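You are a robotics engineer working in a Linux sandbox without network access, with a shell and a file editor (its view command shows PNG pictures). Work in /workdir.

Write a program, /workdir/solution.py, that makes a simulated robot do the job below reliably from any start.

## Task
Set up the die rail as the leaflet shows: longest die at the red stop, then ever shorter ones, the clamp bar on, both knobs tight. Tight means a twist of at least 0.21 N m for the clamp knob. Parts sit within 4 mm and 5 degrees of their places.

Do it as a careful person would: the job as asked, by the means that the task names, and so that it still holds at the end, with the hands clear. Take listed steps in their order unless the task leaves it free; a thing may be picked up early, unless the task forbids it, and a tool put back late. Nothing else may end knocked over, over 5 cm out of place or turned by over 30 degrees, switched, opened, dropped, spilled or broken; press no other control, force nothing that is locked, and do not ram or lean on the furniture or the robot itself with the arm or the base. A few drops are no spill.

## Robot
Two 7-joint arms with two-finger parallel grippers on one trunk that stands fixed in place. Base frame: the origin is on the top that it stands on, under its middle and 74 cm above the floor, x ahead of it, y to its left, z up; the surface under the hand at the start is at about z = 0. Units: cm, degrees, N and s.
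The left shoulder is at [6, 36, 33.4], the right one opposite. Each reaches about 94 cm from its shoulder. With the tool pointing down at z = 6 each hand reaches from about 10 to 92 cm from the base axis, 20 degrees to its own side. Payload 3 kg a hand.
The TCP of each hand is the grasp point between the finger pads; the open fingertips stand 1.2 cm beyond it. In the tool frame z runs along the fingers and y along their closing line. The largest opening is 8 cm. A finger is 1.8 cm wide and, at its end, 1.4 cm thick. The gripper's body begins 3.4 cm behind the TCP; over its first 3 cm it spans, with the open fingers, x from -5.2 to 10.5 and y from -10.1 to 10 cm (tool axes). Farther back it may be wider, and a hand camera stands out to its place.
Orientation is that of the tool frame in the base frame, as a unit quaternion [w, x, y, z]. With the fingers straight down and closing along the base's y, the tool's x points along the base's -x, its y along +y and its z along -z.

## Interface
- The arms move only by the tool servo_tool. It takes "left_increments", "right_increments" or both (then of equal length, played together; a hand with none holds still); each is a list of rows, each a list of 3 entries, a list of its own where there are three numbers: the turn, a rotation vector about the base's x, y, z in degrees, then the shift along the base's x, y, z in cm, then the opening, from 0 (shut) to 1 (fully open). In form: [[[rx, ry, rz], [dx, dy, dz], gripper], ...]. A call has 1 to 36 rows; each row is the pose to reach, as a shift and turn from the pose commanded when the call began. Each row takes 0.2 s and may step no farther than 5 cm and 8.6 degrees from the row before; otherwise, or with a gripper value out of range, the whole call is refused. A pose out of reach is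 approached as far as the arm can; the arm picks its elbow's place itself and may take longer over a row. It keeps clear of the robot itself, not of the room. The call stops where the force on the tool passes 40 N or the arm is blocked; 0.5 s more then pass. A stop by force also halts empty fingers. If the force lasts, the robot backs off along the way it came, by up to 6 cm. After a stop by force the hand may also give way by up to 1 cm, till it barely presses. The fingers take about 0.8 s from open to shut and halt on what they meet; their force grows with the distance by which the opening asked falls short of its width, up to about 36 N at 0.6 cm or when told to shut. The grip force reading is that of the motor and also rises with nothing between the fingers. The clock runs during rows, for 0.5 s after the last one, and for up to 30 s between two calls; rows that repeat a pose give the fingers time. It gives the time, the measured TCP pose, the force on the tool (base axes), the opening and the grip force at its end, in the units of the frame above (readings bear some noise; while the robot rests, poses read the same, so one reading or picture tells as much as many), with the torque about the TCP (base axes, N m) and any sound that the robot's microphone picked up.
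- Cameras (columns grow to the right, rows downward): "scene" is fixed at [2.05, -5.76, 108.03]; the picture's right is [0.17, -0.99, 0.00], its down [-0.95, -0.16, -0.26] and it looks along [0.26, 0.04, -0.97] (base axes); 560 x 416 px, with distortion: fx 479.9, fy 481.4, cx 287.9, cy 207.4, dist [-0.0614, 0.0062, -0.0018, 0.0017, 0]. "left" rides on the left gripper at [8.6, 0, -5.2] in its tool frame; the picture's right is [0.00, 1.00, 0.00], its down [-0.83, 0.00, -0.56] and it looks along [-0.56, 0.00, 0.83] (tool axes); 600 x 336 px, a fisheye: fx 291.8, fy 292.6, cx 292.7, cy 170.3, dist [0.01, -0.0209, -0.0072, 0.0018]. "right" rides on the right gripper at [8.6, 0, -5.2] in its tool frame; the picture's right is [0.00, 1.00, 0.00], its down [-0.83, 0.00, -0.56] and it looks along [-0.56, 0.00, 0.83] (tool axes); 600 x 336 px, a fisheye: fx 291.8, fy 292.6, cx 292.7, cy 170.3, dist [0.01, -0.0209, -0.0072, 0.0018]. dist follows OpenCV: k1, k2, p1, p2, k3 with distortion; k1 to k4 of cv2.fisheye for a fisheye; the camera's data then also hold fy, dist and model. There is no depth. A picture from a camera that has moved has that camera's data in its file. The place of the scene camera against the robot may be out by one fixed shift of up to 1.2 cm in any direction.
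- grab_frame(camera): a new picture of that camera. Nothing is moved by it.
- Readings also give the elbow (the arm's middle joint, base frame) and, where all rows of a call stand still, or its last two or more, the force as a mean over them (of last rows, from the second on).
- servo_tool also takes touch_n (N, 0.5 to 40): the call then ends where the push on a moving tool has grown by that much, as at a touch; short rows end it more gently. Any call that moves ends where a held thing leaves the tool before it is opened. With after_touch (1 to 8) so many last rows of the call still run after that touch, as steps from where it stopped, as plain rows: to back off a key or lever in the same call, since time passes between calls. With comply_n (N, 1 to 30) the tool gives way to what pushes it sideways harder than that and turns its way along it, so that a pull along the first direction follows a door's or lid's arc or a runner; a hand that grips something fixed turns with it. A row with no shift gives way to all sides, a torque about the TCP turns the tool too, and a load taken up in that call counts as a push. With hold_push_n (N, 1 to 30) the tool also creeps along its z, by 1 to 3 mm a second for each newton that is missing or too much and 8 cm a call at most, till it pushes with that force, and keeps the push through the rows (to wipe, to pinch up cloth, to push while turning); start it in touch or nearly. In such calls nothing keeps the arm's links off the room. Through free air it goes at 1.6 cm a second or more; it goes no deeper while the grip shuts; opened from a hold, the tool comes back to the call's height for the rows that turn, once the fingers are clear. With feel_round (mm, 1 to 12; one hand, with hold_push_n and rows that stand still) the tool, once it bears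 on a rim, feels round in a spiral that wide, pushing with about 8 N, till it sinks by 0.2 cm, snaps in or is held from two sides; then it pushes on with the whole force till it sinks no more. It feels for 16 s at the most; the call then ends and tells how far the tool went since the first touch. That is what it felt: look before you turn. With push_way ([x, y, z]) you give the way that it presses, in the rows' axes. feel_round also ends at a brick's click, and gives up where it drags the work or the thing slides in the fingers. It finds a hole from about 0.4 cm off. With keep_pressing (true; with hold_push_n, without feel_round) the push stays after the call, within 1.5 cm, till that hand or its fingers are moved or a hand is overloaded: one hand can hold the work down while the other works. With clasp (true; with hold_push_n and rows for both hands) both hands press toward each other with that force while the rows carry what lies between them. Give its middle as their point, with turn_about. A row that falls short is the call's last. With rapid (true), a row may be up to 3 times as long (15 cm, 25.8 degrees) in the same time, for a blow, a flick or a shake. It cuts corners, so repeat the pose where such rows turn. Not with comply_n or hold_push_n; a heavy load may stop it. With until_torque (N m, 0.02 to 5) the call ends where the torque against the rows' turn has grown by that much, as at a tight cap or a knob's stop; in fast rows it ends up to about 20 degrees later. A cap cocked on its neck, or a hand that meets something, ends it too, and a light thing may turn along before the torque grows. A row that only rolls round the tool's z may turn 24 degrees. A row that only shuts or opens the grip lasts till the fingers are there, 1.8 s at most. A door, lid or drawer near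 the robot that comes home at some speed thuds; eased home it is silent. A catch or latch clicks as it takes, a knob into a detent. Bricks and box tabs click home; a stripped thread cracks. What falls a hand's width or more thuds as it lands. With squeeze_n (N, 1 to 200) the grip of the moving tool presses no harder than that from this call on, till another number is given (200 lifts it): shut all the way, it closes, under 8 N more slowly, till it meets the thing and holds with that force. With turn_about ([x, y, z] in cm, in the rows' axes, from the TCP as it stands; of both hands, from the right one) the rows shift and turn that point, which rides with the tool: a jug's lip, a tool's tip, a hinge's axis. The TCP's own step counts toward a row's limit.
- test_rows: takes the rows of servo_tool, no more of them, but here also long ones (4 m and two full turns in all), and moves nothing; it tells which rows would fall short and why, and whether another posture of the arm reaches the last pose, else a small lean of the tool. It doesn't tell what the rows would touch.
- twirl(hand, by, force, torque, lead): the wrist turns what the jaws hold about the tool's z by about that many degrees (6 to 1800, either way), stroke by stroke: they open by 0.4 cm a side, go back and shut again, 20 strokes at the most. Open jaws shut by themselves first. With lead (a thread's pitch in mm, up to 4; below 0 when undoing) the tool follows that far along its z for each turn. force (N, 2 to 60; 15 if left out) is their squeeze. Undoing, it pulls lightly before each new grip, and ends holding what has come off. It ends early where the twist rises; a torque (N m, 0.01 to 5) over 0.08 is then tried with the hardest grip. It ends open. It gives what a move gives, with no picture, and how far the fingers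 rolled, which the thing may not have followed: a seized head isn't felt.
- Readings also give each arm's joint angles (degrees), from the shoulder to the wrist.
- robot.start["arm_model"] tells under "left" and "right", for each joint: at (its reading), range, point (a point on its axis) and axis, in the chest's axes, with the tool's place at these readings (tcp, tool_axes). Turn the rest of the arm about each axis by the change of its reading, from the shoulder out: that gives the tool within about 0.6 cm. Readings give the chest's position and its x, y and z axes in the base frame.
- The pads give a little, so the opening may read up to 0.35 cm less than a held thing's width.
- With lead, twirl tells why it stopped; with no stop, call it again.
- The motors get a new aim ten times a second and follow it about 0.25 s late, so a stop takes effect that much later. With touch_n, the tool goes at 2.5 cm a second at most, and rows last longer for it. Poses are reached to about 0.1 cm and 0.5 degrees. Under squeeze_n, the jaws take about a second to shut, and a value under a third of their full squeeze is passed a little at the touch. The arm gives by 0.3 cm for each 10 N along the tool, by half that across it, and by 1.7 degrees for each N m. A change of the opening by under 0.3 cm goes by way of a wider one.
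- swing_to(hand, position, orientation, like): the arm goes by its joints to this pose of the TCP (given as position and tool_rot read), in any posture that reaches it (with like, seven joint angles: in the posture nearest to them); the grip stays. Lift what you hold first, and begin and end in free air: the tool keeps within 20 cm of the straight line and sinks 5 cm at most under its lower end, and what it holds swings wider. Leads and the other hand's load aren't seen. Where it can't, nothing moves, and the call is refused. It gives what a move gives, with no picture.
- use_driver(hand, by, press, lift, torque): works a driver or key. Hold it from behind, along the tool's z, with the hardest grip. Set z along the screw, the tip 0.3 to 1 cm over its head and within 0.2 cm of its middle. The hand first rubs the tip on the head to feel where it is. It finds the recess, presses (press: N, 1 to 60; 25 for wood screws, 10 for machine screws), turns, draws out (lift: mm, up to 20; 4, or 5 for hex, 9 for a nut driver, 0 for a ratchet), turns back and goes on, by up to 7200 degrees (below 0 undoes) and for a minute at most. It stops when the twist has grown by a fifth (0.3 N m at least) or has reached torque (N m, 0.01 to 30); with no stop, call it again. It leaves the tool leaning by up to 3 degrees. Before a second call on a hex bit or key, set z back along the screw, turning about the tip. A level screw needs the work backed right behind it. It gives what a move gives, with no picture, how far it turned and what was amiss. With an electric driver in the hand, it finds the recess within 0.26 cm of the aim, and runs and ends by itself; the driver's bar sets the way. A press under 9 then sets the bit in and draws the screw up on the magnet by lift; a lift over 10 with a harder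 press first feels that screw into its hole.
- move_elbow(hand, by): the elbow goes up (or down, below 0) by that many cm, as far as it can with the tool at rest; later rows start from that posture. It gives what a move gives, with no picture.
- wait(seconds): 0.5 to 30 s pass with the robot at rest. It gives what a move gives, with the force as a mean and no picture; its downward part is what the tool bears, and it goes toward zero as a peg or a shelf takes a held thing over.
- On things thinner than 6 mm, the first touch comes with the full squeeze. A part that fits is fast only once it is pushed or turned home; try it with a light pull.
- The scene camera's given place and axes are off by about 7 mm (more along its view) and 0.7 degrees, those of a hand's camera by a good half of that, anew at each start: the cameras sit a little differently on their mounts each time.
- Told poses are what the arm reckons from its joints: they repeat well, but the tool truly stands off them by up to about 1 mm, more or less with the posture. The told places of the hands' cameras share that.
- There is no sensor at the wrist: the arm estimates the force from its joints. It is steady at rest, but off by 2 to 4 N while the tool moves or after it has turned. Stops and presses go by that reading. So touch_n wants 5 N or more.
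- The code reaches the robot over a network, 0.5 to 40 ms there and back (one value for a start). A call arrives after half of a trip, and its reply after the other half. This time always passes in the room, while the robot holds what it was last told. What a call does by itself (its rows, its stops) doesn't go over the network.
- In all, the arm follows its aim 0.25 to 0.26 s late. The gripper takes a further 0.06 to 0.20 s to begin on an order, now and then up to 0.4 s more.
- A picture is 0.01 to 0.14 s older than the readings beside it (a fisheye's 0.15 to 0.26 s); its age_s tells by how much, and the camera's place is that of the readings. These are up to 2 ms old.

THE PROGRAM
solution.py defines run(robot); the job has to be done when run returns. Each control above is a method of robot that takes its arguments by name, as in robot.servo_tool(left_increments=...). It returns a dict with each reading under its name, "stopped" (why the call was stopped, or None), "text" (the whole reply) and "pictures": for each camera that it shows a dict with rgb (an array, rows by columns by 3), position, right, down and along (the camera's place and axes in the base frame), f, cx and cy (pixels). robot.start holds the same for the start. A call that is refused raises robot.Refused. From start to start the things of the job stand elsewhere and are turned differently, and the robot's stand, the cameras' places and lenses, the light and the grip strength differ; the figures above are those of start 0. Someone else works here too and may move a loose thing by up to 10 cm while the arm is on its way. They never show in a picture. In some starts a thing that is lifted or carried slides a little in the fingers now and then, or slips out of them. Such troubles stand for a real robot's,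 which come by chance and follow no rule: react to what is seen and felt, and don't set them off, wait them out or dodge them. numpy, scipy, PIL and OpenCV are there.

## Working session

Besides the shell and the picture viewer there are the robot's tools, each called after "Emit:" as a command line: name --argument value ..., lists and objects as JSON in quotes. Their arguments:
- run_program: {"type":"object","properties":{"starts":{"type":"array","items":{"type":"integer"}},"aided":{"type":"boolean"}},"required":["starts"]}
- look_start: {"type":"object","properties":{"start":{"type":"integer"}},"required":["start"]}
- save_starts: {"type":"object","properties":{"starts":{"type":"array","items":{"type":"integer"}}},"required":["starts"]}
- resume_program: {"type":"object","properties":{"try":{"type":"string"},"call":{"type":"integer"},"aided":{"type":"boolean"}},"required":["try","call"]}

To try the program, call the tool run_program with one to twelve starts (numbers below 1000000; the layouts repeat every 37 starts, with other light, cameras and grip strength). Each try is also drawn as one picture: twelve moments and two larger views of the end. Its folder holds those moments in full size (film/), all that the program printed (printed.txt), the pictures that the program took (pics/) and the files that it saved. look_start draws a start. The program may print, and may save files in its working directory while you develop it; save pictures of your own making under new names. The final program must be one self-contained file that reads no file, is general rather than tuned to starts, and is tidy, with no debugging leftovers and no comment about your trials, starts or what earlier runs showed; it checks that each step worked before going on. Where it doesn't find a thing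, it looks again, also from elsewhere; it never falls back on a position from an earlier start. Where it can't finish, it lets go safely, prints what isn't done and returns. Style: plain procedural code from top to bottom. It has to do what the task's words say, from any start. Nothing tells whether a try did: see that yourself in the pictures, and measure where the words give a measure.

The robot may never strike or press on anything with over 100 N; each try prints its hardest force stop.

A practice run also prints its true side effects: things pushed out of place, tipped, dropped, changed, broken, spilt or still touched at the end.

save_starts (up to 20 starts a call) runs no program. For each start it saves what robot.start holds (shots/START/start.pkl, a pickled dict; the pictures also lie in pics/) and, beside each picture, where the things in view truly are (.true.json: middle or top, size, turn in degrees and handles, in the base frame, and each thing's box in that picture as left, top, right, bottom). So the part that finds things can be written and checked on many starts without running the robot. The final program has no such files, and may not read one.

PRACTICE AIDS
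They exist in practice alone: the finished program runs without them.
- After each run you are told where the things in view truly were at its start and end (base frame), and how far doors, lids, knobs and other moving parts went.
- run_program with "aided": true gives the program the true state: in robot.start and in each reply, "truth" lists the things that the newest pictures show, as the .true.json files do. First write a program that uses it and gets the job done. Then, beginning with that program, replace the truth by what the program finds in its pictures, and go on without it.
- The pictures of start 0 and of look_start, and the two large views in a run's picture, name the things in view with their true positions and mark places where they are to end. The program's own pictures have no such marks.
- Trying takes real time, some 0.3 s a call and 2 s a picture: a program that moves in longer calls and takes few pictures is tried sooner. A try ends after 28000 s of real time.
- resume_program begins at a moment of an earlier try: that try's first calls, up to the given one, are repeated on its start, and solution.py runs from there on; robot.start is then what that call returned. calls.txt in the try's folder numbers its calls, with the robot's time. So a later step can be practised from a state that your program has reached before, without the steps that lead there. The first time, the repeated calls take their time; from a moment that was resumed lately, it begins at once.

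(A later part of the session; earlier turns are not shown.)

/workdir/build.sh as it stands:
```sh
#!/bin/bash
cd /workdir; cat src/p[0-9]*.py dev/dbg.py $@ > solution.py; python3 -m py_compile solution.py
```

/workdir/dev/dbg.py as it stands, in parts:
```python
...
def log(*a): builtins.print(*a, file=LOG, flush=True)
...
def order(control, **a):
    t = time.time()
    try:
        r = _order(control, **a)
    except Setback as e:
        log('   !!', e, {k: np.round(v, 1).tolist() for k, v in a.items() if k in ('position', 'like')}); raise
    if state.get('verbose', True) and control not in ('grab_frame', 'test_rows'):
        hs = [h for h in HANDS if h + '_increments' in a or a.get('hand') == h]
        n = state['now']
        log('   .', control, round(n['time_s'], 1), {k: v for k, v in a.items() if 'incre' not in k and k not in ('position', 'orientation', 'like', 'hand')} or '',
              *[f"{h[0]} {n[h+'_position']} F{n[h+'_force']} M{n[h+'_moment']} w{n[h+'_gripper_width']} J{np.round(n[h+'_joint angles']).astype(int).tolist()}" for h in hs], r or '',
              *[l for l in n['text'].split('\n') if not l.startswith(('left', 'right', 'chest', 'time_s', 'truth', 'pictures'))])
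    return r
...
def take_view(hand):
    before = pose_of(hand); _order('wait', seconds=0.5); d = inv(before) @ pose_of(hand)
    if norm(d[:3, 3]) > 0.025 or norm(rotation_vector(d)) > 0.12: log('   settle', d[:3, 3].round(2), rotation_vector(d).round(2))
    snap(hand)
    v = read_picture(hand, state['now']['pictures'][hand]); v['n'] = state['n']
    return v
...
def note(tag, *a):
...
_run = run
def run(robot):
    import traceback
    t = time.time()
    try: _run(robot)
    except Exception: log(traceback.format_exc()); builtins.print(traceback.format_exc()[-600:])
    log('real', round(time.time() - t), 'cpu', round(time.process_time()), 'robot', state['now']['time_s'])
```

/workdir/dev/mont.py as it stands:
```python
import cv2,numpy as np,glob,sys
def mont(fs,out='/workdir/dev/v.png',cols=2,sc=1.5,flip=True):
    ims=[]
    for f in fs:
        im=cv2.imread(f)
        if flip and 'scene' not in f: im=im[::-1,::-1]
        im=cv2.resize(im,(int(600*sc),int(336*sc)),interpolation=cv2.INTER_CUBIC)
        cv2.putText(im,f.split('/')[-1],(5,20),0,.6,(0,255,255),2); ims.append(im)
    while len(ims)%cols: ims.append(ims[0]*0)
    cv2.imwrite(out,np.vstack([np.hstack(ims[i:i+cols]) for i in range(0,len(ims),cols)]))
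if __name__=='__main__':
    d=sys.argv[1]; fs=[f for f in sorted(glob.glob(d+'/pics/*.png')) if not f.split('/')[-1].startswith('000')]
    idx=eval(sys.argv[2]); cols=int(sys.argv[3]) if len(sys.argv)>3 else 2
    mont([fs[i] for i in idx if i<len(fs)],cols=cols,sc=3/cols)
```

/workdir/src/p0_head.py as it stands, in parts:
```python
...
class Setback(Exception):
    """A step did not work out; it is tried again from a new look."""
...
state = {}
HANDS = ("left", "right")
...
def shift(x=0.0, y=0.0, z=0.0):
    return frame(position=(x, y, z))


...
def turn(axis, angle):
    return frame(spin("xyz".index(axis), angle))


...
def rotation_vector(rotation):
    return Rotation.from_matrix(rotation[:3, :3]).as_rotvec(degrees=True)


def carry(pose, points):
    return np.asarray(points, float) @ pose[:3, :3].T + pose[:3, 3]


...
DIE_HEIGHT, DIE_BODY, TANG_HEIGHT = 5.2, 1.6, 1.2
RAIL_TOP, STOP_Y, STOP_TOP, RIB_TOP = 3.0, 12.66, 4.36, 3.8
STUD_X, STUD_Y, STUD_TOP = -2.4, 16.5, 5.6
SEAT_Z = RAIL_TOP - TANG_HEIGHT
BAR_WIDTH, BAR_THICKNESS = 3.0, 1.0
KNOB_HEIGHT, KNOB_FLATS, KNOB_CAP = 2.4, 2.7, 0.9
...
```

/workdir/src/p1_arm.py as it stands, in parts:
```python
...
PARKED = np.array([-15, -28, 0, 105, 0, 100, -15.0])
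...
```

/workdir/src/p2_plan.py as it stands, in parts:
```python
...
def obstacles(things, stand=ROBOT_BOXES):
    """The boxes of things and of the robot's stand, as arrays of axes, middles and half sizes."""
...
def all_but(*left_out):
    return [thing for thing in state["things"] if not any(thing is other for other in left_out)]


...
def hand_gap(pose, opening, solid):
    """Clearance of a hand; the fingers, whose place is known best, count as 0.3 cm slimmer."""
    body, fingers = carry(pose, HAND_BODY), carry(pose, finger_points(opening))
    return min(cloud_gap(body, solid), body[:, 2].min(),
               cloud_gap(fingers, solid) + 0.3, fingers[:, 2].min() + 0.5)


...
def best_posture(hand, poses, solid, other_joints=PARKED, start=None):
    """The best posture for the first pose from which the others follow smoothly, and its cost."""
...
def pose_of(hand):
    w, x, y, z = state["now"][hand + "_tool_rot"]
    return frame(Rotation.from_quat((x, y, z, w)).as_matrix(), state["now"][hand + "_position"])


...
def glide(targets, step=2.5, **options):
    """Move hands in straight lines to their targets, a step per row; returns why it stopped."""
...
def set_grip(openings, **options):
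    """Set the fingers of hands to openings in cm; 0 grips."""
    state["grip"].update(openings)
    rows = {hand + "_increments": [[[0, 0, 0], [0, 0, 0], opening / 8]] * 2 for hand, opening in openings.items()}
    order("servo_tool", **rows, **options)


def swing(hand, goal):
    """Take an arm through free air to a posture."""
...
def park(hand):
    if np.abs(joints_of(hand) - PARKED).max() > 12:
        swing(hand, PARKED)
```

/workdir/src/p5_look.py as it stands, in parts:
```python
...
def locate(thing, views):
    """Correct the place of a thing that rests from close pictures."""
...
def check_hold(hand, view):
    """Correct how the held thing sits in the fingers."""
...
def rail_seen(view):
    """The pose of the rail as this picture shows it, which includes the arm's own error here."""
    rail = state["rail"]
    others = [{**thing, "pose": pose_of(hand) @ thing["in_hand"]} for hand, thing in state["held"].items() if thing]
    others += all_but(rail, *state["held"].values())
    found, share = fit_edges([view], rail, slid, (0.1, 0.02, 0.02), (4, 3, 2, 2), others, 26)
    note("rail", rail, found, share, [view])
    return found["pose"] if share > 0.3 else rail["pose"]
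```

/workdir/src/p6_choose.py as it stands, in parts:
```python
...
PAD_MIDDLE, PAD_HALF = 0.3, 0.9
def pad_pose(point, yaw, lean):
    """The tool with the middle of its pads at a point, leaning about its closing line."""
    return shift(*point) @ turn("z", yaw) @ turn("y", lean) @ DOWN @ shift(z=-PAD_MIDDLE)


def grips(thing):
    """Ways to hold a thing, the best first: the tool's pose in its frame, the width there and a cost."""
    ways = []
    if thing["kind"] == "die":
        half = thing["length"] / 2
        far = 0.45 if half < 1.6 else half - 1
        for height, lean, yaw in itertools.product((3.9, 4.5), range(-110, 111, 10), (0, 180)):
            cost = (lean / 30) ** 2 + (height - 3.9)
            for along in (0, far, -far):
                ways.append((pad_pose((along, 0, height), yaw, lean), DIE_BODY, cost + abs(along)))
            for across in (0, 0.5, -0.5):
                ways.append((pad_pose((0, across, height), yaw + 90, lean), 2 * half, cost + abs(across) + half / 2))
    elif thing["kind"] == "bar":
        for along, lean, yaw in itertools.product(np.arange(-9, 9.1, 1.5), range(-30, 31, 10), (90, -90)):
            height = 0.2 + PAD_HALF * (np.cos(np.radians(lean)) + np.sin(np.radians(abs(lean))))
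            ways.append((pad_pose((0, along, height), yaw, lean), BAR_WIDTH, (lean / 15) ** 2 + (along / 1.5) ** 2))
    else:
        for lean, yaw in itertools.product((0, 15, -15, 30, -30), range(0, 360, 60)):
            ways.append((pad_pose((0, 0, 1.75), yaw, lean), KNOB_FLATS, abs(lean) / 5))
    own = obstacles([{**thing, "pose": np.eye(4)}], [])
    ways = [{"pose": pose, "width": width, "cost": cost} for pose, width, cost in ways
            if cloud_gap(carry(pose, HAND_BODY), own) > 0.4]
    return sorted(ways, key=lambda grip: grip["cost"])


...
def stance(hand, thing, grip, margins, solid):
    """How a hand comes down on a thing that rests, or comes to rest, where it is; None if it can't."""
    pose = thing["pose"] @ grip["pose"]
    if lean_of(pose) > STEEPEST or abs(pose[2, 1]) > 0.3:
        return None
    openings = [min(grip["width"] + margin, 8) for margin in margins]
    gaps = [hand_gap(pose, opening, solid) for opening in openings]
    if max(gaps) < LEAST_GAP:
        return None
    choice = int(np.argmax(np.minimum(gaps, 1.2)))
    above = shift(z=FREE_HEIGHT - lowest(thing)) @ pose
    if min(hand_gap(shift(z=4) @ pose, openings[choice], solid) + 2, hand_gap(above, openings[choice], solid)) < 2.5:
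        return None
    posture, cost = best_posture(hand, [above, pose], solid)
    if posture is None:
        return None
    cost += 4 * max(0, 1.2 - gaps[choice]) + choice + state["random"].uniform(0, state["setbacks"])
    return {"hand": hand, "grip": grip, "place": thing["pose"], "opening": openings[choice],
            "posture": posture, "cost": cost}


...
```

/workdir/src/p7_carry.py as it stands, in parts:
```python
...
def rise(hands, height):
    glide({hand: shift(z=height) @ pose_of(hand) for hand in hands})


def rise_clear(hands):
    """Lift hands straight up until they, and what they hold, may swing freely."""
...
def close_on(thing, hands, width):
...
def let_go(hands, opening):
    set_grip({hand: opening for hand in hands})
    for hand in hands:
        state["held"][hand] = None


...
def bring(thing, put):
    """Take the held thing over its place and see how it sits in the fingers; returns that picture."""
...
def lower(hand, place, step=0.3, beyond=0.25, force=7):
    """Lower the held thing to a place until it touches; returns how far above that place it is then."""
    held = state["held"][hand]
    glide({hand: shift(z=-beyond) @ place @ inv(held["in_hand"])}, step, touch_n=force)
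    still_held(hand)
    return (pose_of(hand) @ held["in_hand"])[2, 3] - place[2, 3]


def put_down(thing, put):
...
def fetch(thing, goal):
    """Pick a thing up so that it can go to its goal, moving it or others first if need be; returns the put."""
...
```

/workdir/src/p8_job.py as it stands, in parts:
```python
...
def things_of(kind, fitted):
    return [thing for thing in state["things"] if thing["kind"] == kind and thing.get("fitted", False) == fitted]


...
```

Emit:
run_program --starts '[21]' --aided true

```text
start 21: the program ran to its end; ended at 374 s after 236 calls; force stops 0; side effects: ds die is still touched; ds die is still touched; picture: runs/011_start21/film.png
truly, at the start (base frame, cm): seventy millimetre die middle [26.6, 40.0, 2.6], turned -67.0 degrees; fifty millimetre die middle [34.9, -27.9, 2.6], turned -151.0 degrees; forty millimetre die middle [23.5, 28.5, 2.6], turned 31.0 degrees; thirty millimetre die middle [28.2, -36.4, 2.6], turned 50.0 degrees; twenty five millimetre die middle [27.8, -21.9, 2.6], turned -61.0 degrees; twenty millimetre die middle [27.4, 49.0, 2.6], turned 59.0 degrees; fifteen millimetre die middle [45.0, -39.4, 3.6], turned -90.0 degrees; clamp bar middle [18.6, 2.3, 0.5], turned -88.0 degrees; clamp knob middle [42.4, 13.6, 1.2], turned -60.0 degrees; clamp knob middle [47.8, -3.8, 1.2], turned -131.0 degrees; die leaflet middle [63.9, -2.1, 13.3], turned -94.0 degrees; die holder middle [35.0, 33.5, 1.1], turned -90.0 degrees; die holder middle [45.0, -35.6, 1.1], turned -90.0 degrees
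truly, at the end (base frame, cm): seventy millimetre die middle [34.0, 9.1, 4.4], turned 90.0 degrees; fifty millimetre die middle [34.0, 3.1, 4.4], turned 90.0 degrees; forty millimetre die middle [34.0, -1.4, 4.4], turned 90.0 degrees; thirty millimetre die middle [34.0, -4.9, 4.4], turned 90.0 degrees; twenty five millimetre die middle [34.0, -7.6, 4.4], turned -90.0 degrees; twenty millimetre die middle [34.0, -9.9, 4.4], turned -90.0 degrees; fifteen millimetre die middle [34.0, -11.8, 6.6], turned 90.0 degrees; clamp bar middle [18.6, 2.3, 0.5], turned -88.0 degrees; clamp knob middle [42.4, 13.6, 1.2], turned -60.0 degrees; clamp knob middle [47.8, -3.8, 1.2], turned -131.0 degrees; die holder middle [45.0, -35.6, 1.1], turned -90.0 degrees; die leaflet middle [63.9, -2.1, 13.3], turned -94.0 degrees
Traceback (most recent call last):
  File "solution.py", line 1534, in run
    try: _run(robot)
         ~~~~^^^^^^^
  File "solution.py", line 1477, in run
    fit_die(die)
    ~~~~~~~^^^^^
  File "solution.py", line 1455, in fit_die
    raise Setback(f"the {name(die)} does not go into the slot")
<run_path>.Setback: the 15 mm die does not go into the slot
```

```bash
cd /workdir/runs/011_start21; grep -v '^   \.' log.txt | cut -c1-170; echo; grep -n -A22 'PLAN 70' log.txt | cut -c1-250; tail -22 log.txt | head -12| cut -c1-250
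```

```text
   settle [-0.03  0.08 -0.01] [0.09 0.34 0.13]
   settle [ 0.   -0.02  0.01] [-0.21 -0.11 -0.09]
   settle [-0.01 -0.03 -0.  ] [-0.  0.  0.]
   settle [ 0.02 -0.02  0.01] [-0.11 -0.   -0.04]
   settle [-0.02 -0.    0.  ] [ 0.09 -0.    0.14]
   settle [-0.03 -0.03 -0.03] [-0.09 -0.   -0.13]
   settle [-0.01  0.01  0.01] [-0.   -0.15  0.  ]
   settle [-0.03  0.02 -0.01] [-0.    0.11  0.  ]
   settle [ 0.02  0.03 -0.01] [0.11 0.   0.04]
   settle [-0.01  0.   -0.  ] [-0.    0.14  0.  ]
   settle [-0.01  0.    0.02] [-0.16 -0.   -0.  ]
   settle [-0.   -0.02  0.  ] [-0.08 -0.11 -0.14]
   settle [ 0.01 -0.    0.  ] [-0.16  0.    0.  ]
   settle [ 0.02 -0.04  0.05] [ 0.03 -0.   -0.11]
STOCK {'left': [-0.04, 0.18, 0.26, -0.27, -0.14, 0.01], 'right': [-0.42, -0.04, -0.07, -0.65, 0.06, -0.0]}
   rail   [ 3.283e+01 -1.000e-02  2.800e+00] -0.1 
   leaflet   [61.84 -1.76 13.15] -3.8 
   bar   [18.52  2.36  0.5 ] 2.1 
   knob   [42.31 13.64  1.2 ] 1.0 
   knob   [47.59 -3.89  1.2 ] -9.7 
   holder   [ 44.95 -35.65   1.1 ] -0.0 
   holder   [34.95 33.51  1.1 ] 0.1 
   70 mm die foot  [26.6  40.05  2.6 ] -67.6 
   50 mm die foot  [ 34.86 -27.95   2.6 ] 28.9 
   40 mm die foot  [23.57 28.48  2.6 ] 31.7 
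   30 mm die foot  [ 28.18 -36.33   2.6 ] 49.6 
   25 mm die foot  [ 27.81 -21.88   2.6 ] 118.9 
   20 mm die foot  [27.38 48.98  2.6 ] -120.3 
   15 mm die foot holder [ 44.94 -39.4    3.6 ] 90.0 
PLAN 70 mm die right w 1.6 open 4.2 at [ 0.2 -0.   4.2] lean 30 30 costs 0.5 0.4 goal
locate s19 70 mm die moved [-0.05 -0.08  0.  ] [ 0.  0. -0.] share 0.86 at [26.55 39.96  2.6 ] -67.6 | err [-0.05 -0.04  0.  ] -67.0 0
   settle [-0.01  0.    0.05] [ 0.1  -0.1   0.06]
hold s20 70 mm die moved [-0.09  0.02  0.14] [ 0.  -0.2 -0. ] share 0.79 at [33.99  9.05 13.46] 89.7 | err [-0.01 -0.15 -0.04] 90.0 0
rail s20 rail moved [-0.01 -0.    0.  ] [ 0.  0. -0.] share 0.95 at [ 3.282e+01 -2.000e-02  2.800e+00] -0.1
hold s21 70 mm die moved [ 0.01 -0.02  0.01] [ 0.  -0.2  0. ] share 0.75 at [33.92  8.54  7.41] 90.2 | err [ 0.02 -0.16  0.01] 90.0 0
rail s21 rail moved [-0.01 -0.03  0.  ] [ 0.  0. -0.] share 0.77 at [32.82 -0.05  2.8 ] -0.1
   settle [0.   0.01 0.01] [ 0.02 -0.18  0.08]
seated s22 70 mm die moved [ 0.   -0.22 -0.06] [ 0.  0. -0.] share 0.9 at [33.95  8.93  4.34] 89.9 | err [-0.05 -0.17 -0.06] 90.0 0
PLAN 50 mm die left w 1.6 open 4.2 at [0.1 0.  4.2] lean 10 10 costs 0.1 0.1 goal
   settle [-0.05  0.   -0.04] [0.11 0.03 0.01]
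locate s23 50 mm die moved [0.03 0.1  0.  ] [0. 0. 0.] share 0.87 at [ 34.9  -27.86   2.6 ] 29.0 | err [-0.    0.04  0.  ] -151.0 0
   settle [-0.01 -0.01  0.01] [ 0.09  0.07 -0.07]
hold s24 50 mm die moved [0.04 0.03 0.1 ] [0. 0. 0.] share 0.66 at [33.98  3.22 13.49] -89.7 | err [ 0.08  0.12 -0.01] 90.0 0
rail s24 rail moved [0.04 0.   0.  ] [ 0.  0. -0.] share 0.91 at [ 3.287e+01 -1.000e-02  2.800e+00] -0.1
hold s25 50 mm die moved [-0.07  0.02 -0.03] [-0.  -0.9  0. ] share 0.66 at [33.97  2.48  7.44] -90.2 | err [ 0.07 -0.02 -0.06] 90.0 0
rail s25 rail moved [ 0.06 -0.    0.  ] [ 0.  0. -0.] share 0.9 at [ 3.289e+01 -1.000e-02  2.800e+00] -0.1
seated s26 50 mm die moved [ 0.09 -0.08 -0.04] [ 0.  0. -0.] share 0.9 at [34.03  3.07  4.36] -90.1 | err [ 0.03  0.17 -0.04] 90.0 0
PLAN 40 mm die right w 1.6 open 4.2 at [0.1 0.  4.2] lean 20 20 costs 0.3 0.2 goal
locate s27 40 mm die moved [-0.1  -0.04  0.  ] [ 0.   0.  -0.7] share 0.91 at [23.47 28.45  2.6 ] 31.0 | err [-0.03 -0.05  0.  ] 31.0 0
   settle [-0.03  0.02  0.02] [-0.16  0.   -0.03]
hold s28 40 mm die moved [-0.01  0.06  0.01] [ 0.  -0.7  0. ] share 0.82 at [33.92 -1.36 13.58] 90.0 | err [-0.08 -0.06 -0.02] 90.0 0
rail s28 rail moved [-0.01  0.01  0.  ] [0. 0. 0.] share 0.94 at [32.82 -0.    2.8 ] -0.1
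hold s29 40 mm die moved [-0.01  0.01  0.02] [0. 0. 0.] share 0.65 at [33.93 -1.96  7.34] 89.9 | err [-0.07 -0.06 -0.06] 90.0 1
rail s29 rail moved [-0. -0.  0.] [0. 0. 0.] share 0.9 at [ 3.282e+01 -1.000e-02  2.800e+00] -0.1
seated s30 40 mm die moved [ 0.04 -0.13 -0.02] [ 0.  0. -0.] share 0.87 at [33.97 -1.48  4.38] 89.9 | err [-0.03 -0.08 -0.02] 89.0 0
PLAN 30 mm die left w 1.6 open 4.2 at [-0.4 -0.   4.2] lean 10 10 costs 0.6 0.1 goal
locate s31 30 mm die moved [0.01 0.01 0.  ] [ 0.   0.  -0.3] share 0.93 at [ 28.2  -36.32   2.6 ] 49.3 | err [-0.    0.08  0.  ] 50.0 0
   settle [ 0.01 -0.01 -0.03] [ 0.  0. -0.]
hold s32 30 mm die moved [-0.04  0.11  0.12] [-0. -0.  0.] share 0.66 at [33.98 -4.91 13.53] 89.6 | err [ 0.08 -0.01 -0.07] 90.0 0
rail s32 rail moved [0.07 0.   0.  ] [ 0.  0. -0.] share 0.93 at [ 3.29e+01 -1.00e-02  2.80e+00] -0.1
hold s33 30 mm die moved [-0.04  0.03  0.06] [-0.   0.4  0. ] share 0.65 at [34.03 -5.48  7.33] 89.9 | err [ 0.13  0.02 -0.07] 90.0 0
rail s33 rail moved [ 0.11 -0.    0.  ] [ 0.  0. -0.] share 0.92 at [ 3.294e+01 -1.000e-02  2.800e+00] -0.1
seated s34 30 mm die moved [ 0.09 -0.12 -0.05] [ 0.  0. -0.] share 0.88 at [34.02 -4.97  4.35] 89.9 | err [ 0.02  0.03 -0.05] 90.0 0
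PLAN 25 mm die left w 1.6 open 4.2 at [-0.4 -0.   4.2] lean 10 10 costs 0.2 0.4 goal
   settle [-0.01  0.02 -0.05] [ 0.05 -0.15  0.1 ]
locate s35 25 mm die moved [0.08 0.09 0.  ] [ 0.   0.  -0.6] share 0.9 at [ 27.89 -21.79   2.6 ] 118.2 | err [0.09 0.11 0.  ] -61.0 0
   settle [-0.02  0.01 -0.04] [ 0.12 -0.08  0.48]
hold s36 25 mm die moved [-0.01  0.07  0.11] [ 0. -1.  0.] share 0.75 at [34.03 -7.65 13.53] 89.8 | err [ 0.03  0.05 -0.07] -90.0 0
rail s36 rail moved [0.07 0.01 0.  ] [ 0.  0. -0.] share 0.92 at [32.9  0.   2.8] -0.1
hold s37 25 mm die moved [-0.04  0.03 -0.01] [-0.   0.6  0. ] share 0.53 at [33.99 -8.19  7.39] 89.9 | err [ 0.09  0.01 -0.11] -90.0 1
rail s37 rail moved [ 0.11 -0.    0.  ] [ 0.  0. -0.] share 0.92 at [ 3.294e+01 -1.000e-02  2.800e+00] -0.1
seated s38 25 mm die moved [ 0.09  0.02 -0.06] [ 0.  0. -0.] share 0.86 at [34.02 -7.58  4.34] 89.9 | err [ 0.02  0.02 -0.06] -90.0 0
PLAN 20 mm die left w 1.6 open 4.2 at [-0.1  0.   4.2] lean 30 30 costs 0.4 1.8 goal
   settle [ 0.   -0.03  0.01] [-0.19  0.03  0.11]
locate s39 20 mm die moved [-0.08  0.05  0.  ] [0.  0.  0.1] share 0.86 at [27.31 49.03  2.6 ] -120.2 | err [-0.09  0.03  0.  ] 59.0 0
   settle [-0.    0.    0.04] [-0.28 -0.    0.43]
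hold s40 20 mm die moved [0.02 0.06 0.09] [-0.   0.5  0. ] share 0.6 at [33.94 -9.75 13.5 ] 89.7 | err [ 0.04  0.05 -0.1 ] -90.0 0
rail s40 rail moved [ 0.08 -0.    0.  ] [ 0.  0. -0.] share 0.99 at [ 3.29e+01 -1.00e-02  2.80e+00] -0.1
hold s41 20 mm die moved [0.01 0.   0.03] [ 0.  -0.8  0. ] share 0.7 at [ 34.06 -10.42   7.45] 90.1 | err [ 0.06  0.18 -0.15] -90.0 1
rail s41 rail moved [ 0.11 -0.    0.  ] [ 0.  0. -0.] share 0.85 at [ 3.294e+01 -1.000e-02  2.800e+00] -0.1
seated s42 20 mm die moved [ 0.1  -0.09  0.02] [ 0.  0. -0.] share 0.9 at [34.02 -9.94  4.42] 89.9 | err [0.02 0.16 0.02] -90.0 0
PLAN 15 mm die right w 1.6 open 4.2 at [ 0.  -0.   4.2] lean 0 0 costs 0.0 1.8 goal
locate s43 15 mm die moved [ 0.03 -0.04  0.  ] [ 0.   0.  -0.2] share 0.98 at [ 44.97 -39.44   3.6 ] 89.8 | err [-0.03 -0.04  0.  ] -90.0 0
hold s44 15 mm die moved [0.04 0.02 0.07] [-0.  -0.4  0. ] share 0.86 at [ 33.9  -11.69  13.53] -89.9 | err [-0.    0.01 -0.07] 90.0 0
rail s44 rail moved [-0.  0.  0.] [ 0.  0. -0.] share 0.97 at [ 3.283e+01 -1.000e-02  2.800e+00] -0.1
hold s45 15 mm die moved [-0.02 -0.    0.01] [ 0.  -0.4  0. ] share 0.85 at [ 33.93 -12.2    7.37] -89.9 | err [ 0.03 -0.   -0.13] 90.0 1
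rail s45 rail moved [ 0.03 -0.01  0.  ] [0. 0. 0.] share 0.91 at [ 3.286e+01 -2.000e-02  2.800e+00] -0.1
Traceback (most recent call last):
  File "solution.py", line 1534, in run
    try: _run(robot)
         ~~~~^^^^^^^
  File "solution.py", line 1477, in run
    fit_die(die)
    ~~~~~~~^^^^^
  File "solution.py", line 1455, in fit_die
    raise Setback(f"the {name(die)} does not go into the slot")
<run_path>.Setback: the 15 mm die does not go into the slot

real 529 cpu 41 robot 374.2

54:PLAN 70 mm die right w 1.6 open 4.2 at [ 0.2 -0.   4.2] lean 30 30 costs 0.5 0.4 goal
55-   . swing_to 117.2  l [42.56, 45.79, 61.66] F[1.2, -0.1, -1.1] M[0.16, 0.13, -0.15] w8.0 J[-16, -28, 0, 105, 0, 100, -15] 
56-   . servo_tool 118.6  r [42.58, -45.83, 61.62] F[-0.2, 0.0, 1.2] M[-0.05, 0.0, 0.09] w4.2 J[-15, -28, 0, 105, 0, 100, -15] 
57-   . swing_to 121.9  r [26.64, 39.88, 15.13] F[1.6, -1.5, 5.0] M[-0.24, -0.24, 0.03] w4.2 J[36, 59, 48, 84, -32, 30, -29] 
58-locate s19 70 mm die moved [-0.05 -0.08  0.  ] [ 0.  0. -0.] share 0.86 at [26.55 39.96  2.6 ] -67.6 | err [-0.05 -0.04  0.  ] -67.0 0
59-   . servo_tool 124.2  r [26.62, 39.84, 10.67] F[2.7, -1.2, 4.9] M[-0.37, -0.06, -0.04] w4.2 J[38, 63, 45, 83, -33, 27, -30] 
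60-   . servo_tool 127.7 {'touch_n': 9} r [26.59, 39.84, 4.21] F[0.2, -0.9, 1.2] M[0.02, -0.03, 0.3] w4.2 J[41, 70, 41, 79, -34, 23, -31] 
61-   . servo_tool 129.0  r [26.61, 39.85, 4.22] F[0.9, -0.6, 1.3] M[0.02, -0.01, 0.27] w1.6 J[41, 70, 41, 79, -34, 23, -31] 
62-   . servo_tool 130.3  r [26.61, 39.8, 5.62] F[-2.0, -1.0, -4.4] M[0.16, -0.23, -0.19] w1.6 J[40, 68, 42, 80, -34, 24, -30] 
63-   . servo_tool 131.9  r [26.64, 39.78, 15.3] F[-0.6, -0.8, -4.1] M[0.03, -0.2, -0.08] w1.6 J[36, 58, 47, 85, -30, 30, -29] 
64-   . swing_to 136.5  r [33.92, 9.32, 21.12] F[-0.6, 0.0, -7.0] M[0.13, -0.07, 0.02] w1.6 J[32, 25, 35, 106, -25, 84, -192] 
65-   . swing_to 137.4  r [33.96, 9.35, 15.19] F[-1.4, 1.4, -6.0] M[-0.08, -0.13, 0.14] w1.6 J[33, 31, 34, 107, -28, 78, -189] 
66-   settle [-0.01  0.    0.05] [ 0.1  -0.1   0.06]
67-hold s20 70 mm die moved [-0.09  0.02  0.14] [ 0.  -0.2 -0. ] share 0.79 at [33.99  9.05 13.46] 89.7 | err [-0.01 -0.15 -0.04] 90.0 0
68-rail s20 rail moved [-0.01 -0.    0.  ] [ 0.  0. -0.] share 0.95 at [ 3.282e+01 -2.000e-02  2.800e+00] -0.1
69-   . servo_tool 139.7  r [33.89, 8.74, 11.89] F[-0.1, -1.3, -5.2] M[0.22, 0.09, 0.13] w1.6 J[33, 33, 33, 109, -30, 74, -188] 
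70-   . servo_tool 141.6 {'touch_n': 9} r [33.92, 8.81, 9.12] F[-1.1, 1.3, -4.3] M[0.01, -0.23, 0.08] w1.6 J[34, 37, 32, 108, -32, 73, -187] 
71-hold s21 70 mm die moved [ 0.01 -0.02  0.01] [ 0.  -0.2  0. ] share 0.75 at [33.92  8.54  7.41] 90.2 | err [ 0.02 -0.16  0.01] 90.0 0
72-rail s21 rail moved [-0.01 -0.03  0.  ] [ 0.  0. -0.] share 0.77 at [32.82 -0.05  2.8 ] -0.1
73-   . servo_tool 144.1  r [33.92, 9.0, 7.76] F[-0.4, 1.6, -5.3] M[-0.15, -0.12, 0.02] w1.6 J[34, 38, 31, 108, -33, 72, -186] 
74-   . servo_tool 147.0 {'touch_n': 7} r [33.95, 9.0, 6.08] F[0.3, -0.8, -1.8] M[0.13, -0.05, 0.0] w1.6 J[35, 40, 30, 107, -34, 71, -185] stopped in row 11 (right hand): the force on the tool changed by as much as was asked; the commanded pose now l
75-   . servo_tool 147.9  r [33.96, 8.95, 6.13] F[0.2, -0.4, -4.6] M[0.04, 0.09, -0.11] w1.6 J[34, 40, 30, 107, -34, 70, -186] 
76-   . servo_tool 149.7 {'touch_n': 6} r [33.95, 9.22, 6.14] F[0.6, -0.3, -4.6] M[0.02, -0.21, 0.1] w1.6 J[35, 41, 30, 107, -34, 71, -185] stopped in row 6 (right hand): the force on the tool changed by as much as was asked; the commanded pose now l
   . swing_to 362.2  r [33.9, -11.63, 15.25] F[3.1, -4.4, 3.5] M[0.34, -0.43, -0.4] w1.57 J[32, -10, 10, 162, 4, 28, -51] 
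hold s44 15 mm die moved [0.04 0.02 0.07] [-0.  -0.4  0. ] share 0.86 at [ 33.9  -11.69  13.53] -89.9 | err [-0.    0.01 -0.07] 90.0 0
rail s44 rail moved [-0.  0.  0.] [ 0.  0. -0.] share 0.97 at [ 3.283e+01 -1.000e-02  2.800e+00] -0.1
   . servo_tool 364.5  r [33.95, -12.09, 11.88] F[4.4, -4.5, 5.4] M[0.06, -0.18, -0.42] w1.57 J[31, -3, 10, 162, 0, 21, -49] 
   . servo_tool 366.4 {'touch_n': 9} r [33.93, -12.15, 9.09] F[0.6, 1.0, -2.0] M[0.0, -0.08, 0.18] w1.57 J[30, 3, 10, 162, -3, 16, -47] 
hold s45 15 mm die moved [-0.02 -0.    0.01] [ 0.  -0.4  0. ] share 0.85 at [ 33.93 -12.2    7.37] -89.9 | err [ 0.03 -0.   -0.13] 90.0 1
rail s45 rail moved [ 0.03 -0.01  0.  ] [0. 0. 0.] share 0.91 at [ 3.286e+01 -2.000e-02  2.800e+00] -0.1
   . servo_tool 371.2 {'touch_n': 6} r [33.89, -11.55, 9.09] F[-0.6, -1.5, -0.8] M[-0.04, -0.03, -0.28] w1.57 J[30, 3, 10, 161, -4, 16, -45] stopped in row 15 (right hand): the force on the tool changed by as much as was asked; the commanded pose now
   . servo_tool 372.1  r [33.91, -11.65, 9.17] F[-0.7, -0.2, -0.6] M[-0.03, 0.05, -0.16] w1.57 J[30, 3, 10, 161, -4, 17, -46] 
   . servo_tool 374.2 {'touch_n': 7} r [34.0, -11.74, 8.22] F[-1.5, 0.3, 0.1] M[-0.05, 0.0, -0.02] w1.57 J[30, 5, 10, 161, -6, 15, -45] stopped in row 8 (right hand): the force on the tool changed by as much as was asked; the commanded pose now lies 
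Traceback (most recent call last):
  File "solution.py", line 1534, in run
```

```bash
cd /workdir/runs/011_start21; grep -m1 'stopped in row 11' log.txt | cut -c150-; grep touch_n log.txt | sed 's/J\[.*\] stopped in row \([0-9]*\).*/ STOP \1/; s/J\[.*//' | cut -c17-130 | awk 'NR>4' | head -40; cd ../../dev; python3 mont.py ../runs/011_start21 "[18,19,20,44]" 2
```

```text
w 11 (right hand): the force on the tool changed by as much as was asked; the commanded pose now lies on the row's line, as far along as the tool got stopped in row 11 (right hand): the force on the tool changed by as much as was asked; the commanded pose now lies on the row's line, as far along as the tool got
170.1 {'touch_n': 9} l [34.95, -27.87, 4.22] F[0.9, -0.4, 0.7] M[0.12, 0.09, -0.13] w4.2 
182.1 {'touch_n': 9} l [33.89, 2.47, 9.12] F[1.2, 0.3, -2.6] M[0.1, -0.01, -0.08] w1.6 
187.3 {'touch_n': 7} l [34.0, 2.7, 6.13] F[-1.0, 1.0, 1.9] M[-0.16, -0.14, 0.14] w1.6 
189.9 {'touch_n': 6} l [33.93, 2.9, 6.09] F[3.0, 0.8, 0.5] M[0.06, -0.03, -0.05] w1.6  STOP 5
209.6 {'touch_n': 9} r [23.54, 28.53, 4.14] F[-2.9, 1.7, 0.7] M[-0.24, -0.03, 0.22] w4.2 
221.4 {'touch_n': 9} r [33.95, -1.83, 8.91] F[0.3, -1.0, -2.7] M[0.1, 0.1, -0.12] w1.6 
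226.8 {'touch_n': 7} r [33.97, -1.69, 6.0] F[-0.9, 0.2, -0.1] M[0.25, -0.26, -0.1] w1.6  STOP 12
229.8 {'touch_n': 6} r [33.97, -1.35, 6.11] F[0.9, -1.5, -3.7] M[-0.1, 0.19, -0.12] w1.6  STOP 8
248.0 {'touch_n': 9} l [27.98, -36.64, 4.18] F[-0.7, 0.4, -0.9] M[0.26, 0.02, 0.07] w4.2 
259.0 {'touch_n': 9} l [33.94, -5.76, 9.07] F[-0.1, 1.4, -0.6] M[-0.01, 0.17, 0.1] w1.6 
264.3 {'touch_n': 7} l [33.99, -5.53, 6.08] F[-0.3, -0.4, -1.8] M[0.23, 0.0, -0.07] w1.6  STOP 11
267.2 {'touch_n': 6} l [33.96, -5.17, 6.18] F[0.9, -1.4, -2.7] M[0.01, 0.05, 0.07] w1.6  STOP 7
281.2 {'touch_n': 9} l [28.07, -22.09, 4.19] F[-0.6, -0.6, 0.3] M[-0.06, 0.11, 0.03] w4.2 
291.6 {'touch_n': 9} l [33.9, -8.51, 9.06] F[-1.4, -1.7, -2.0] M[0.07, -0.08, -0.08] w1.6 
296.8 {'touch_n': 7} l [33.97, -8.37, 6.0] F[1.1, 0.4, 3.6] M[-0.02, 0.01, -0.02] w1.6 
300.0 {'touch_n': 6} l [33.98, -7.93, 5.98] F[0.2, -0.2, -0.7] M[-0.08, 0.09, 0.05] w1.6  STOP 8
314.9 {'touch_n': 9} l [27.38, 49.12, 4.15] F[-0.7, 0.2, -0.6] M[-0.02, -0.04, 0.26] w4.2 
326.9 {'touch_n': 9} l [33.97, -10.61, 9.08] F[0.5, 0.3, -1.5] M[-0.07, 0.11, -0.23] w1.6 
332.1 {'touch_n': 7} l [33.97, -10.52, 5.92] F[-0.9, 2.6, 2.9] M[-0.29, 0.15, -0.12] w1.6 
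335.0 {'touch_n': 6} l [33.96, -10.22, 5.92] F[0.5, -0.8, -0.2] M[0.05, 0.06, 0.13] w1.6  STOP 7
354.1 {'touch_n': 9} r [44.99, -39.46, 5.24] F[1.5, -1.4, -2.6] M[0.31, 0.24, -0.04] w4.2 
366.4 {'touch_n': 9} r [33.93, -12.15, 9.09] F[0.6, 1.0, -2.0] M[0.0, -0.08, 0.18] w1.57 
371.2 {'touch_n': 6} r [33.89, -11.55, 9.09] F[-0.6, -1.5, -0.8] M[-0.04, -0.03, -0.28] w1.57  STOP 15
374.2 {'touch_n': 7} r [34.0, -11.74, 8.22] F[-1.5, 0.3, 0.1] M[-0.05, 0.0, -0.02] w1.57  STOP 8
```

View /workdir/dev/v.png

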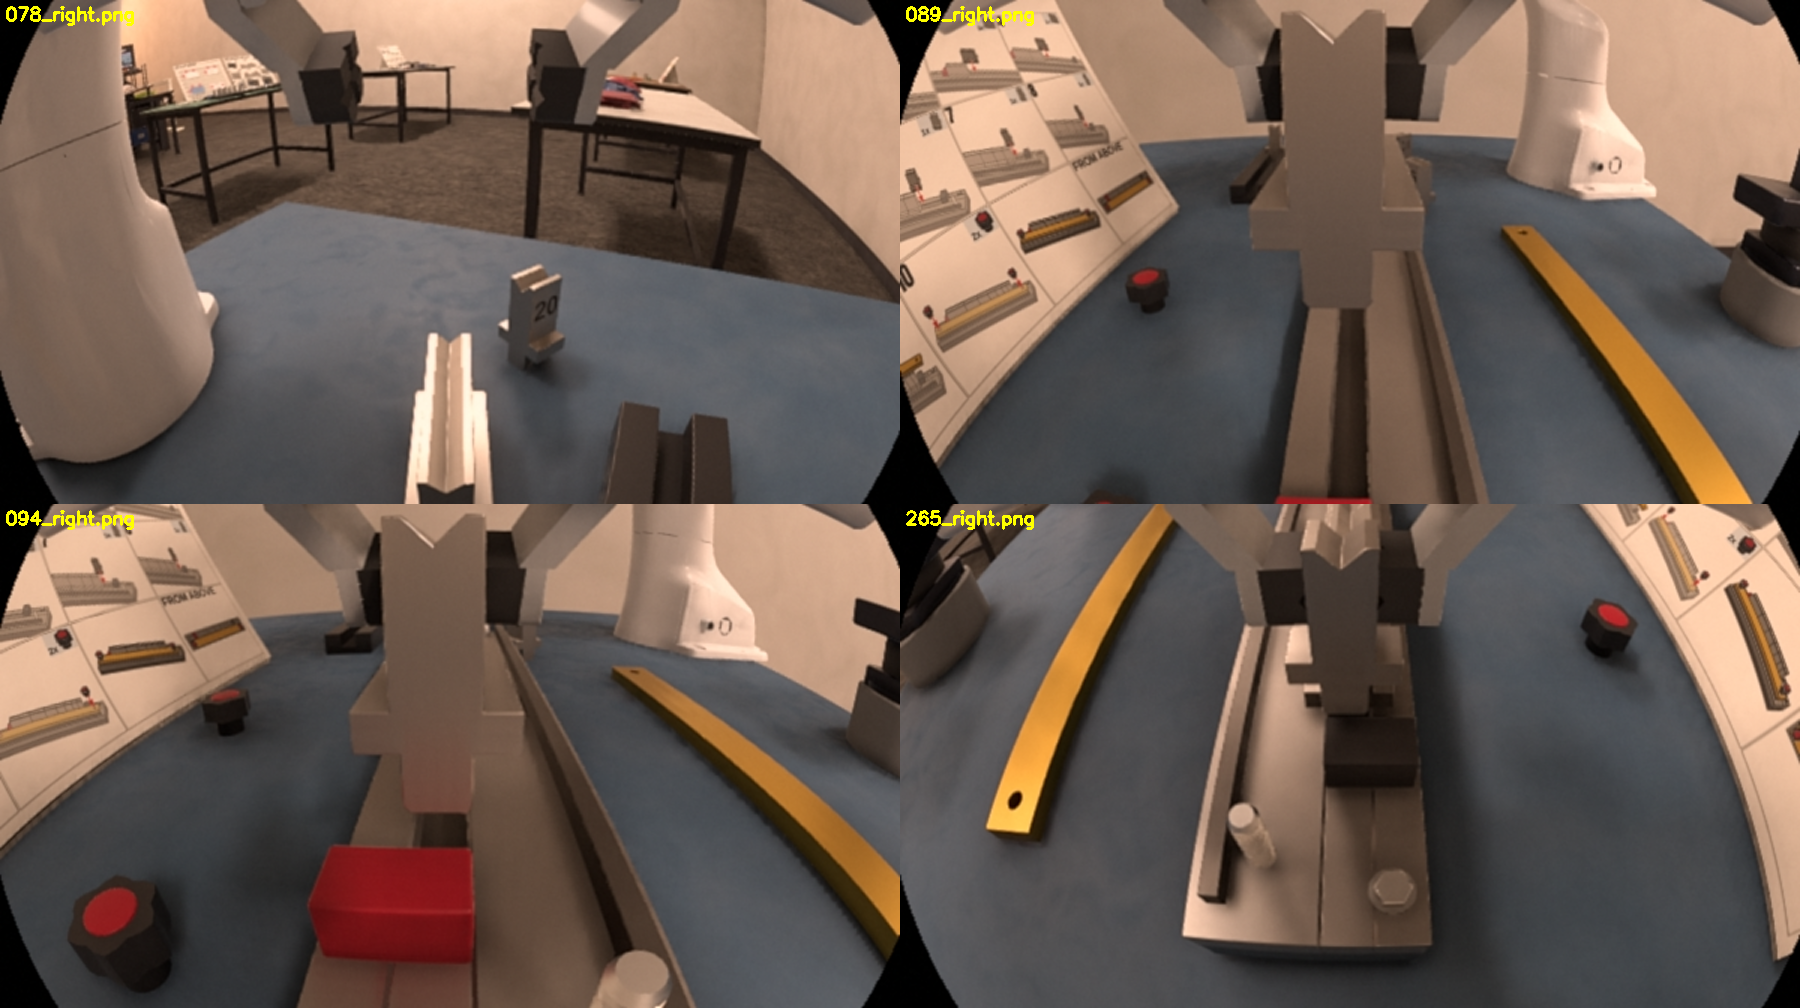

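```bash
cd /workdir; python3 - <<'E'
p='src/p6_choose.py'; s=open(p).read()
s=s.replace('''    gaps = [hand_gap(pose, opening, solid) for opening in openings]
''','''    gaps = np.minimum([hand_gap(pose, opening, solid) for opening in openings], hand_gap(pose, grip["width"], solid))
''')
s=s.replace("far = 0.45 if half < 1.6 else half - 1","far = 0.55 if half < 1.6 else half - 1")
open(p,'w').write(s)
p='src/p5_look.py'; s=open(p).read()
s=s.replace("(0.1, 0.02, 0.02), (4, 3, 2, 2), others, 26)","(0.1, 0.1, 0.02), (4, 3, 2, 2), others, 26)")
s=s.replace('''    others = [{**thing, "pose": pose_of(hand) @ thing["in_hand"]} for hand, thing in state["held"].items() if thing]
    others += all_but(rail, *state["held"].values())''','''    held = state["held"][view["hand"]]
    others = all_but(rail, held) + [{**held, "pose": view["tool"] @ held["in_hand"]}]''')
open(p,'w').write(s)
p='src/p8_job.py'; s=open(p).read()
i=s.index("def run(robot)")
s=s[:i]+'''def bar_goal():
    """The bar's resting place on top of the dies, where both hands can get at its ends."""
    return {"width": BAR_WIDTH, "lean": 31,
            "places": [state["rail"]["pose"] @ shift(z=SEAT_Z + DIE_HEIGHT) @ turn("z", yaw) for yaw in (0, 180)]}


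def take_bar_ends(bar):
    """Grip both ends of the bar, each camera looking in from outside; returns the bar's pose in each hand."""
    if bar["pose"][1, 1] < 0:
        bar["pose"] = bar["pose"] @ turn("z", 180)
    holds = {"left": pad_pose((0, 16.3, PAD_HALF), -90, 0), "right": pad_pose((0, -16.3, PAD_HALF), 90, 0)}
    solid, posture = obstacles(all_but(bar)), PARKED
    set_grip(dict.fromkeys(HANDS, 6))
    park("right")
    for hand in HANDS:
        posture, _ = best_posture(hand, [shift(z=up) @ bar["pose"] @ holds[hand] for up in (5, -3)], solid, posture)
        if posture is None:
            raise Setback(f"the {hand} hand can't reach its end of the bar")
        swing(hand, posture)
    targets = {}
    for hand in HANDS:
        locate(bar, [take_view(hand)])
        targets[hand] = bar["pose"] @ holds[hand]
    glide({hand: shift(z=2) @ targets[hand] for hand in HANDS})
    if glide(targets, 0.4, touch_n=10):
        raise Setback("a hand met something at the end of the bar")
    close_on(bar, HANDS, BAR_WIDTH)
    return {hand: inv(pose_of(hand)) @ targets[hand] @ inv(holds[hand]) for hand in HANDS}


def fit_bar(bar):
    put_down(bar, fetch(bar, bar_goal()))
    in_hand = take_bar_ends(bar)
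    rail = state["rail"]["pose"]
    misses = {hand: np.zeros(3) for hand in HANDS}

    def tools(x, height):
        return {hand: shift(*misses[hand]) @ rail @ shift(STUD_X + x, 0, height) @ inv(in_hand[hand]) for hand in HANDS}

    rise(HANDS, 0.6)
    glide(tools(-0.4, 7.6), 0.7)
    glide(tools(-0.4, 6.3), 0.5, touch_n=10)
    glide(tools(0, 6.3), 0.2)
    for hand, side in zip(HANDS, (1, -1)):
        view = take_view(hand)
        bar["in_hand"] = in_hand[hand]
        check_hold(hand, view)
        hole = carry(view["tool"] @ bar["in_hand"], (0, side * STUD_Y, 0))
        stud = carry(rail_seen(view), (STUD_X, side * STUD_Y, 6.3))
        misses[hand] = stud - hole + view["tool"][:3, 3] - tools(0, 6.3)[hand][:3, 3]
        note("miss", hand, (stud - hole).round(2), misses[hand].round(2))
    misses["left"][1] = misses["right"][1] = (misses["left"][1] + misses["right"][1]) / 2
    glide(tools(0, 6.0), 0.2)
    glide(tools(0, RIB_TOP - 0.2), 0.15, touch_n=10)
    above = max(pose_of(hand)[2, 3] - target[2, 3] for hand, target in tools(0, RIB_TOP).items())
    if above > 0.35:
        raise Setback("the bar does not go over the studs")
    let_go(HANDS, 4)
    bar.update(pose=rail @ shift(STUD_X, 0, RIB_TOP), fitted=True)
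    rise_clear(HANDS)


def knob_goal(side):
    seat = state["rail"]["pose"] @ shift(STUD_X, side * STUD_Y, RIB_TOP + BAR_THICKNESS)
    return {"width": KNOB_FLATS, "lean": 1, "places": [seat @ turn("z", yaw) for yaw in range(0, 360, 30)]}


def fit_knob(knob, side):
    put = fetch(knob, knob_goal(side))
    hand, seat = put["hand"], inv(state["rail"]["pose"]) @ put["place"]
    rail = rail_seen(bring(knob, put))
    glide({hand: rail @ shift(z=2.2) @ seat @ inv(knob["in_hand"])})
    view = take_view(hand)
    check_hold(hand, view)
    rail = rail_seen(view)
    glide({hand: rail @ shift(z=1.2) @ seat @ inv(knob["in_hand"])}, 0.4)
    note("above", lower(hand, rail @ seat, 0.1, 0, 6))
    for _ in range(3):
        stopped = order("twirl", hand=hand, by=1800, force=15, torque=0.3, lead=1.25)
        if stopped:
            break
    state["held"][hand] = None
    state["grip"][hand] = 5
    knob.update(pose=put["place"], fitted=True)
    set_grip({hand: 4})
    rise_clear([hand])
    take_view(hand)


'''+s[i:]+'''    fit_bar(things_of("bar", False)[0])
    for knob, side in zip(sorted(things_of("knob", False), key=lambda knob: -knob["pose"][1, 3]), (1, -1)):
        fit_knob(knob, side)
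    for hand in HANDS:
        park(hand)
'''
open(p,'w').write(s)
p='dev/dbg.py'; s=open(p).read()
s=s.replace("r or '',\n","(r or '')[:60].replace('the force on the tool changed','TOUCH') if control != 'twirl' else r,\n").replace("if not l.startswith(('left',","if not l.startswith(('stopped in row', 'left',")
s=s.replace("    if norm(d[:3, 3]) > 0.025 or norm(rotation_vector(d)) > 0.12: log('   settle', d[:3, 3].round(2), rotation_vector(d).round(2))\n","")
open(p,'w').write(s)
E
./build.sh
```

```text
(no output)
```

Emit:
run_program --starts '[21,7]' --aided true

```text
start 21: the program ran to its end; ended at 452 s after 291 calls; force stops 0; side effects: ds knob is still touched; picture: runs/012_start21/film.png
truly, at the start (base frame, cm): seventy millimetre die middle [26.6, 40.0, 2.6], turned -67.0 degrees; fifty millimetre die middle [34.9, -27.9, 2.6], turned -151.0 degrees; forty millimetre die middle [23.5, 28.5, 2.6], turned 31.0 degrees; thirty millimetre die middle [28.2, -36.4, 2.6], turned 50.0 degrees; twenty five millimetre die middle [27.8, -21.9, 2.6], turned -61.0 degrees; twenty millimetre die middle [27.4, 49.0, 2.6], turned 59.0 degrees; fifteen millimetre die middle [45.0, -39.4, 3.6], turned -90.0 degrees; clamp bar middle [18.6, 2.3, 0.5], turned -88.0 degrees; clamp knob middle [42.4, 13.6, 1.2], turned -60.0 degrees; clamp knob middle [47.8, -3.8, 1.2], turned -131.0 degrees; die leaflet middle [63.9, -2.1, 13.3], turned -94.0 degrees; die holder middle [35.0, 33.5, 1.1], turned -90.0 degrees; die holder middle [45.0, -35.6, 1.1], turned -90.0 degrees
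truly, at the end (base frame, cm): seventy millimetre die middle [34.0, 9.1, 4.4], turned 90.0 degrees; fifty millimetre die middle [34.0, 3.1, 4.4], turned 90.0 degrees; forty millimetre die middle [34.0, -1.4, 4.4], turned 90.0 degrees; thirty millimetre die middle [34.0, -4.9, 4.4], turned 90.0 degrees; twenty five millimetre die middle [34.0, -7.6, 4.4], turned -90.0 degrees; twenty millimetre die middle [34.0, -9.9, 4.4], turned -90.0 degrees; fifteen millimetre die middle [34.0, -11.7, 4.4], turned 90.0 degrees; clamp bar middle [31.6, 0.0, 4.3], turned -90.0 degrees; clamp knob middle [42.4, 13.5, 1.2], turned -61.0 degrees; clamp knob middle [47.8, -3.8, 1.2], turned -131.0 degrees; die holder middle [35.0, 33.5, 1.1], turned -90.0 degrees; die leaflet middle [63.9, -2.1, 13.3], turned -94.0 degrees
7, in run
    try: _run(robot)
         ~~~~^^^^^^^
  File "solution.py", line 1569, in run
    fit_knob(knob, side)
    ~~~~~~~~^^^^^^^^^^^^
  File "solution.py", line 1537, in fit_knob
    put = fetch(knob, knob_goal(side))
  File "solution.py", line 1414, in fetch
    pick_up(moved, pick)
    ~~~~~~~^^^^^^^^^^^^^
  File "solution.py", line 1371, in pick_up
    close_on(thing, [hand], grip["width"])
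    ~~~~~~~~^^^^^^^^^^^^^^^^^^^^^^^^^^^^^^
  File "solution.py", line 1346, in close_on
    raise Setback(f"the fingers missed the {name(thing)}")
<run_path>.Setback: the fingers missed the knob

start 7: the program ran to its end; ended at 241 s after 146 calls; force stops 0; side effects: none; picture: runs/012_start7/film.png
truly, at the start (base frame, cm): seventy millimetre die middle [26.1, 36.4, 2.6], turned -82.0 degrees; fifty millimetre die middle [15.3, -18.7, 2.6], turned -1.0 degrees; forty millimetre die middle [47.8, 31.7, 2.6], turned 71.0 degrees; thirty millimetre die middle [22.9, -49.9, 2.6], turned 103.0 degrees; twenty five millimetre die middle [19.8, -13.2, 2.6], turned 133.0 degrees; twenty millimetre die middle [41.9, 44.4, 2.6], turned -58.0 degrees; fifteen millimetre die middle [29.7, -39.3, 2.6], turned -75.0 degrees; clamp bar middle [19.5, 9.5, 0.5], turned 87.0 degrees; clamp knob middle [46.4, 5.2, 1.2], turned 19.0 degrees; clamp knob middle [43.1, -4.2, 1.2], turned -4.0 degrees; die leaflet middle [63.8, 2.0, 13.3], turned -96.0 degrees; die holder middle [35.0, 33.5, 1.1], turned -90.0 degrees
truly, at the end (base frame, cm): seventy millimetre die middle [34.0, 9.1, 4.4], turned 90.0 degrees; fifty millimetre die middle [34.0, 3.1, 4.4], turned -90.0 degrees; forty millimetre die middle [34.0, -1.4, 4.4], turned -90.0 degrees; thirty millimetre die middle [15.1, -46.1, 2.6], turned 102.0 degrees; twenty five millimetre die middle [19.8, -13.2, 2.6], turned 133.0 degrees; twenty millimetre die middle [41.9, 44.4, 2.6], turned -58.0 degrees; fifteen millimetre die middle [29.7, -39.3, 2.6], turned -75.0 degrees; clamp bar middle [19.5, 9.5, 0.5], turned 87.0 degrees; clamp knob middle [46.4, 5.2, 1.2], turned 19.0 degrees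; clamp knob middle [43.1, -4.2, 1.2], turned -4.0 degrees; die holder middle [35.0, -33.5, 1.1], turned -90.0 degrees
n.py", line 1627, in run
    try: _run(robot)
         ~~~~^^^^^^^
  File "solution.py", line 1566, in run
    fit_die(die)
    ~~~~~~~^^^^^
  File "solution.py", line 1435, in fit_die
    put = fetch(die, die_goal(die))
  File "solution.py", line 1414, in fetch
    pick_up(moved, pick)
    ~~~~~~~^^^^^^^^^^^^^
  File "solution.py", line 1371, in pick_up
    close_on(thing, [hand], grip["width"])
    ~~~~~~~~^^^^^^^^^^^^^^^^^^^^^^^^^^^^^^
  File "solution.py", line 1346, in close_on
    raise Setback(f"the fingers missed the {name(thing)}")
<run_path>.Setback: the fingers missed the 30 mm die
```

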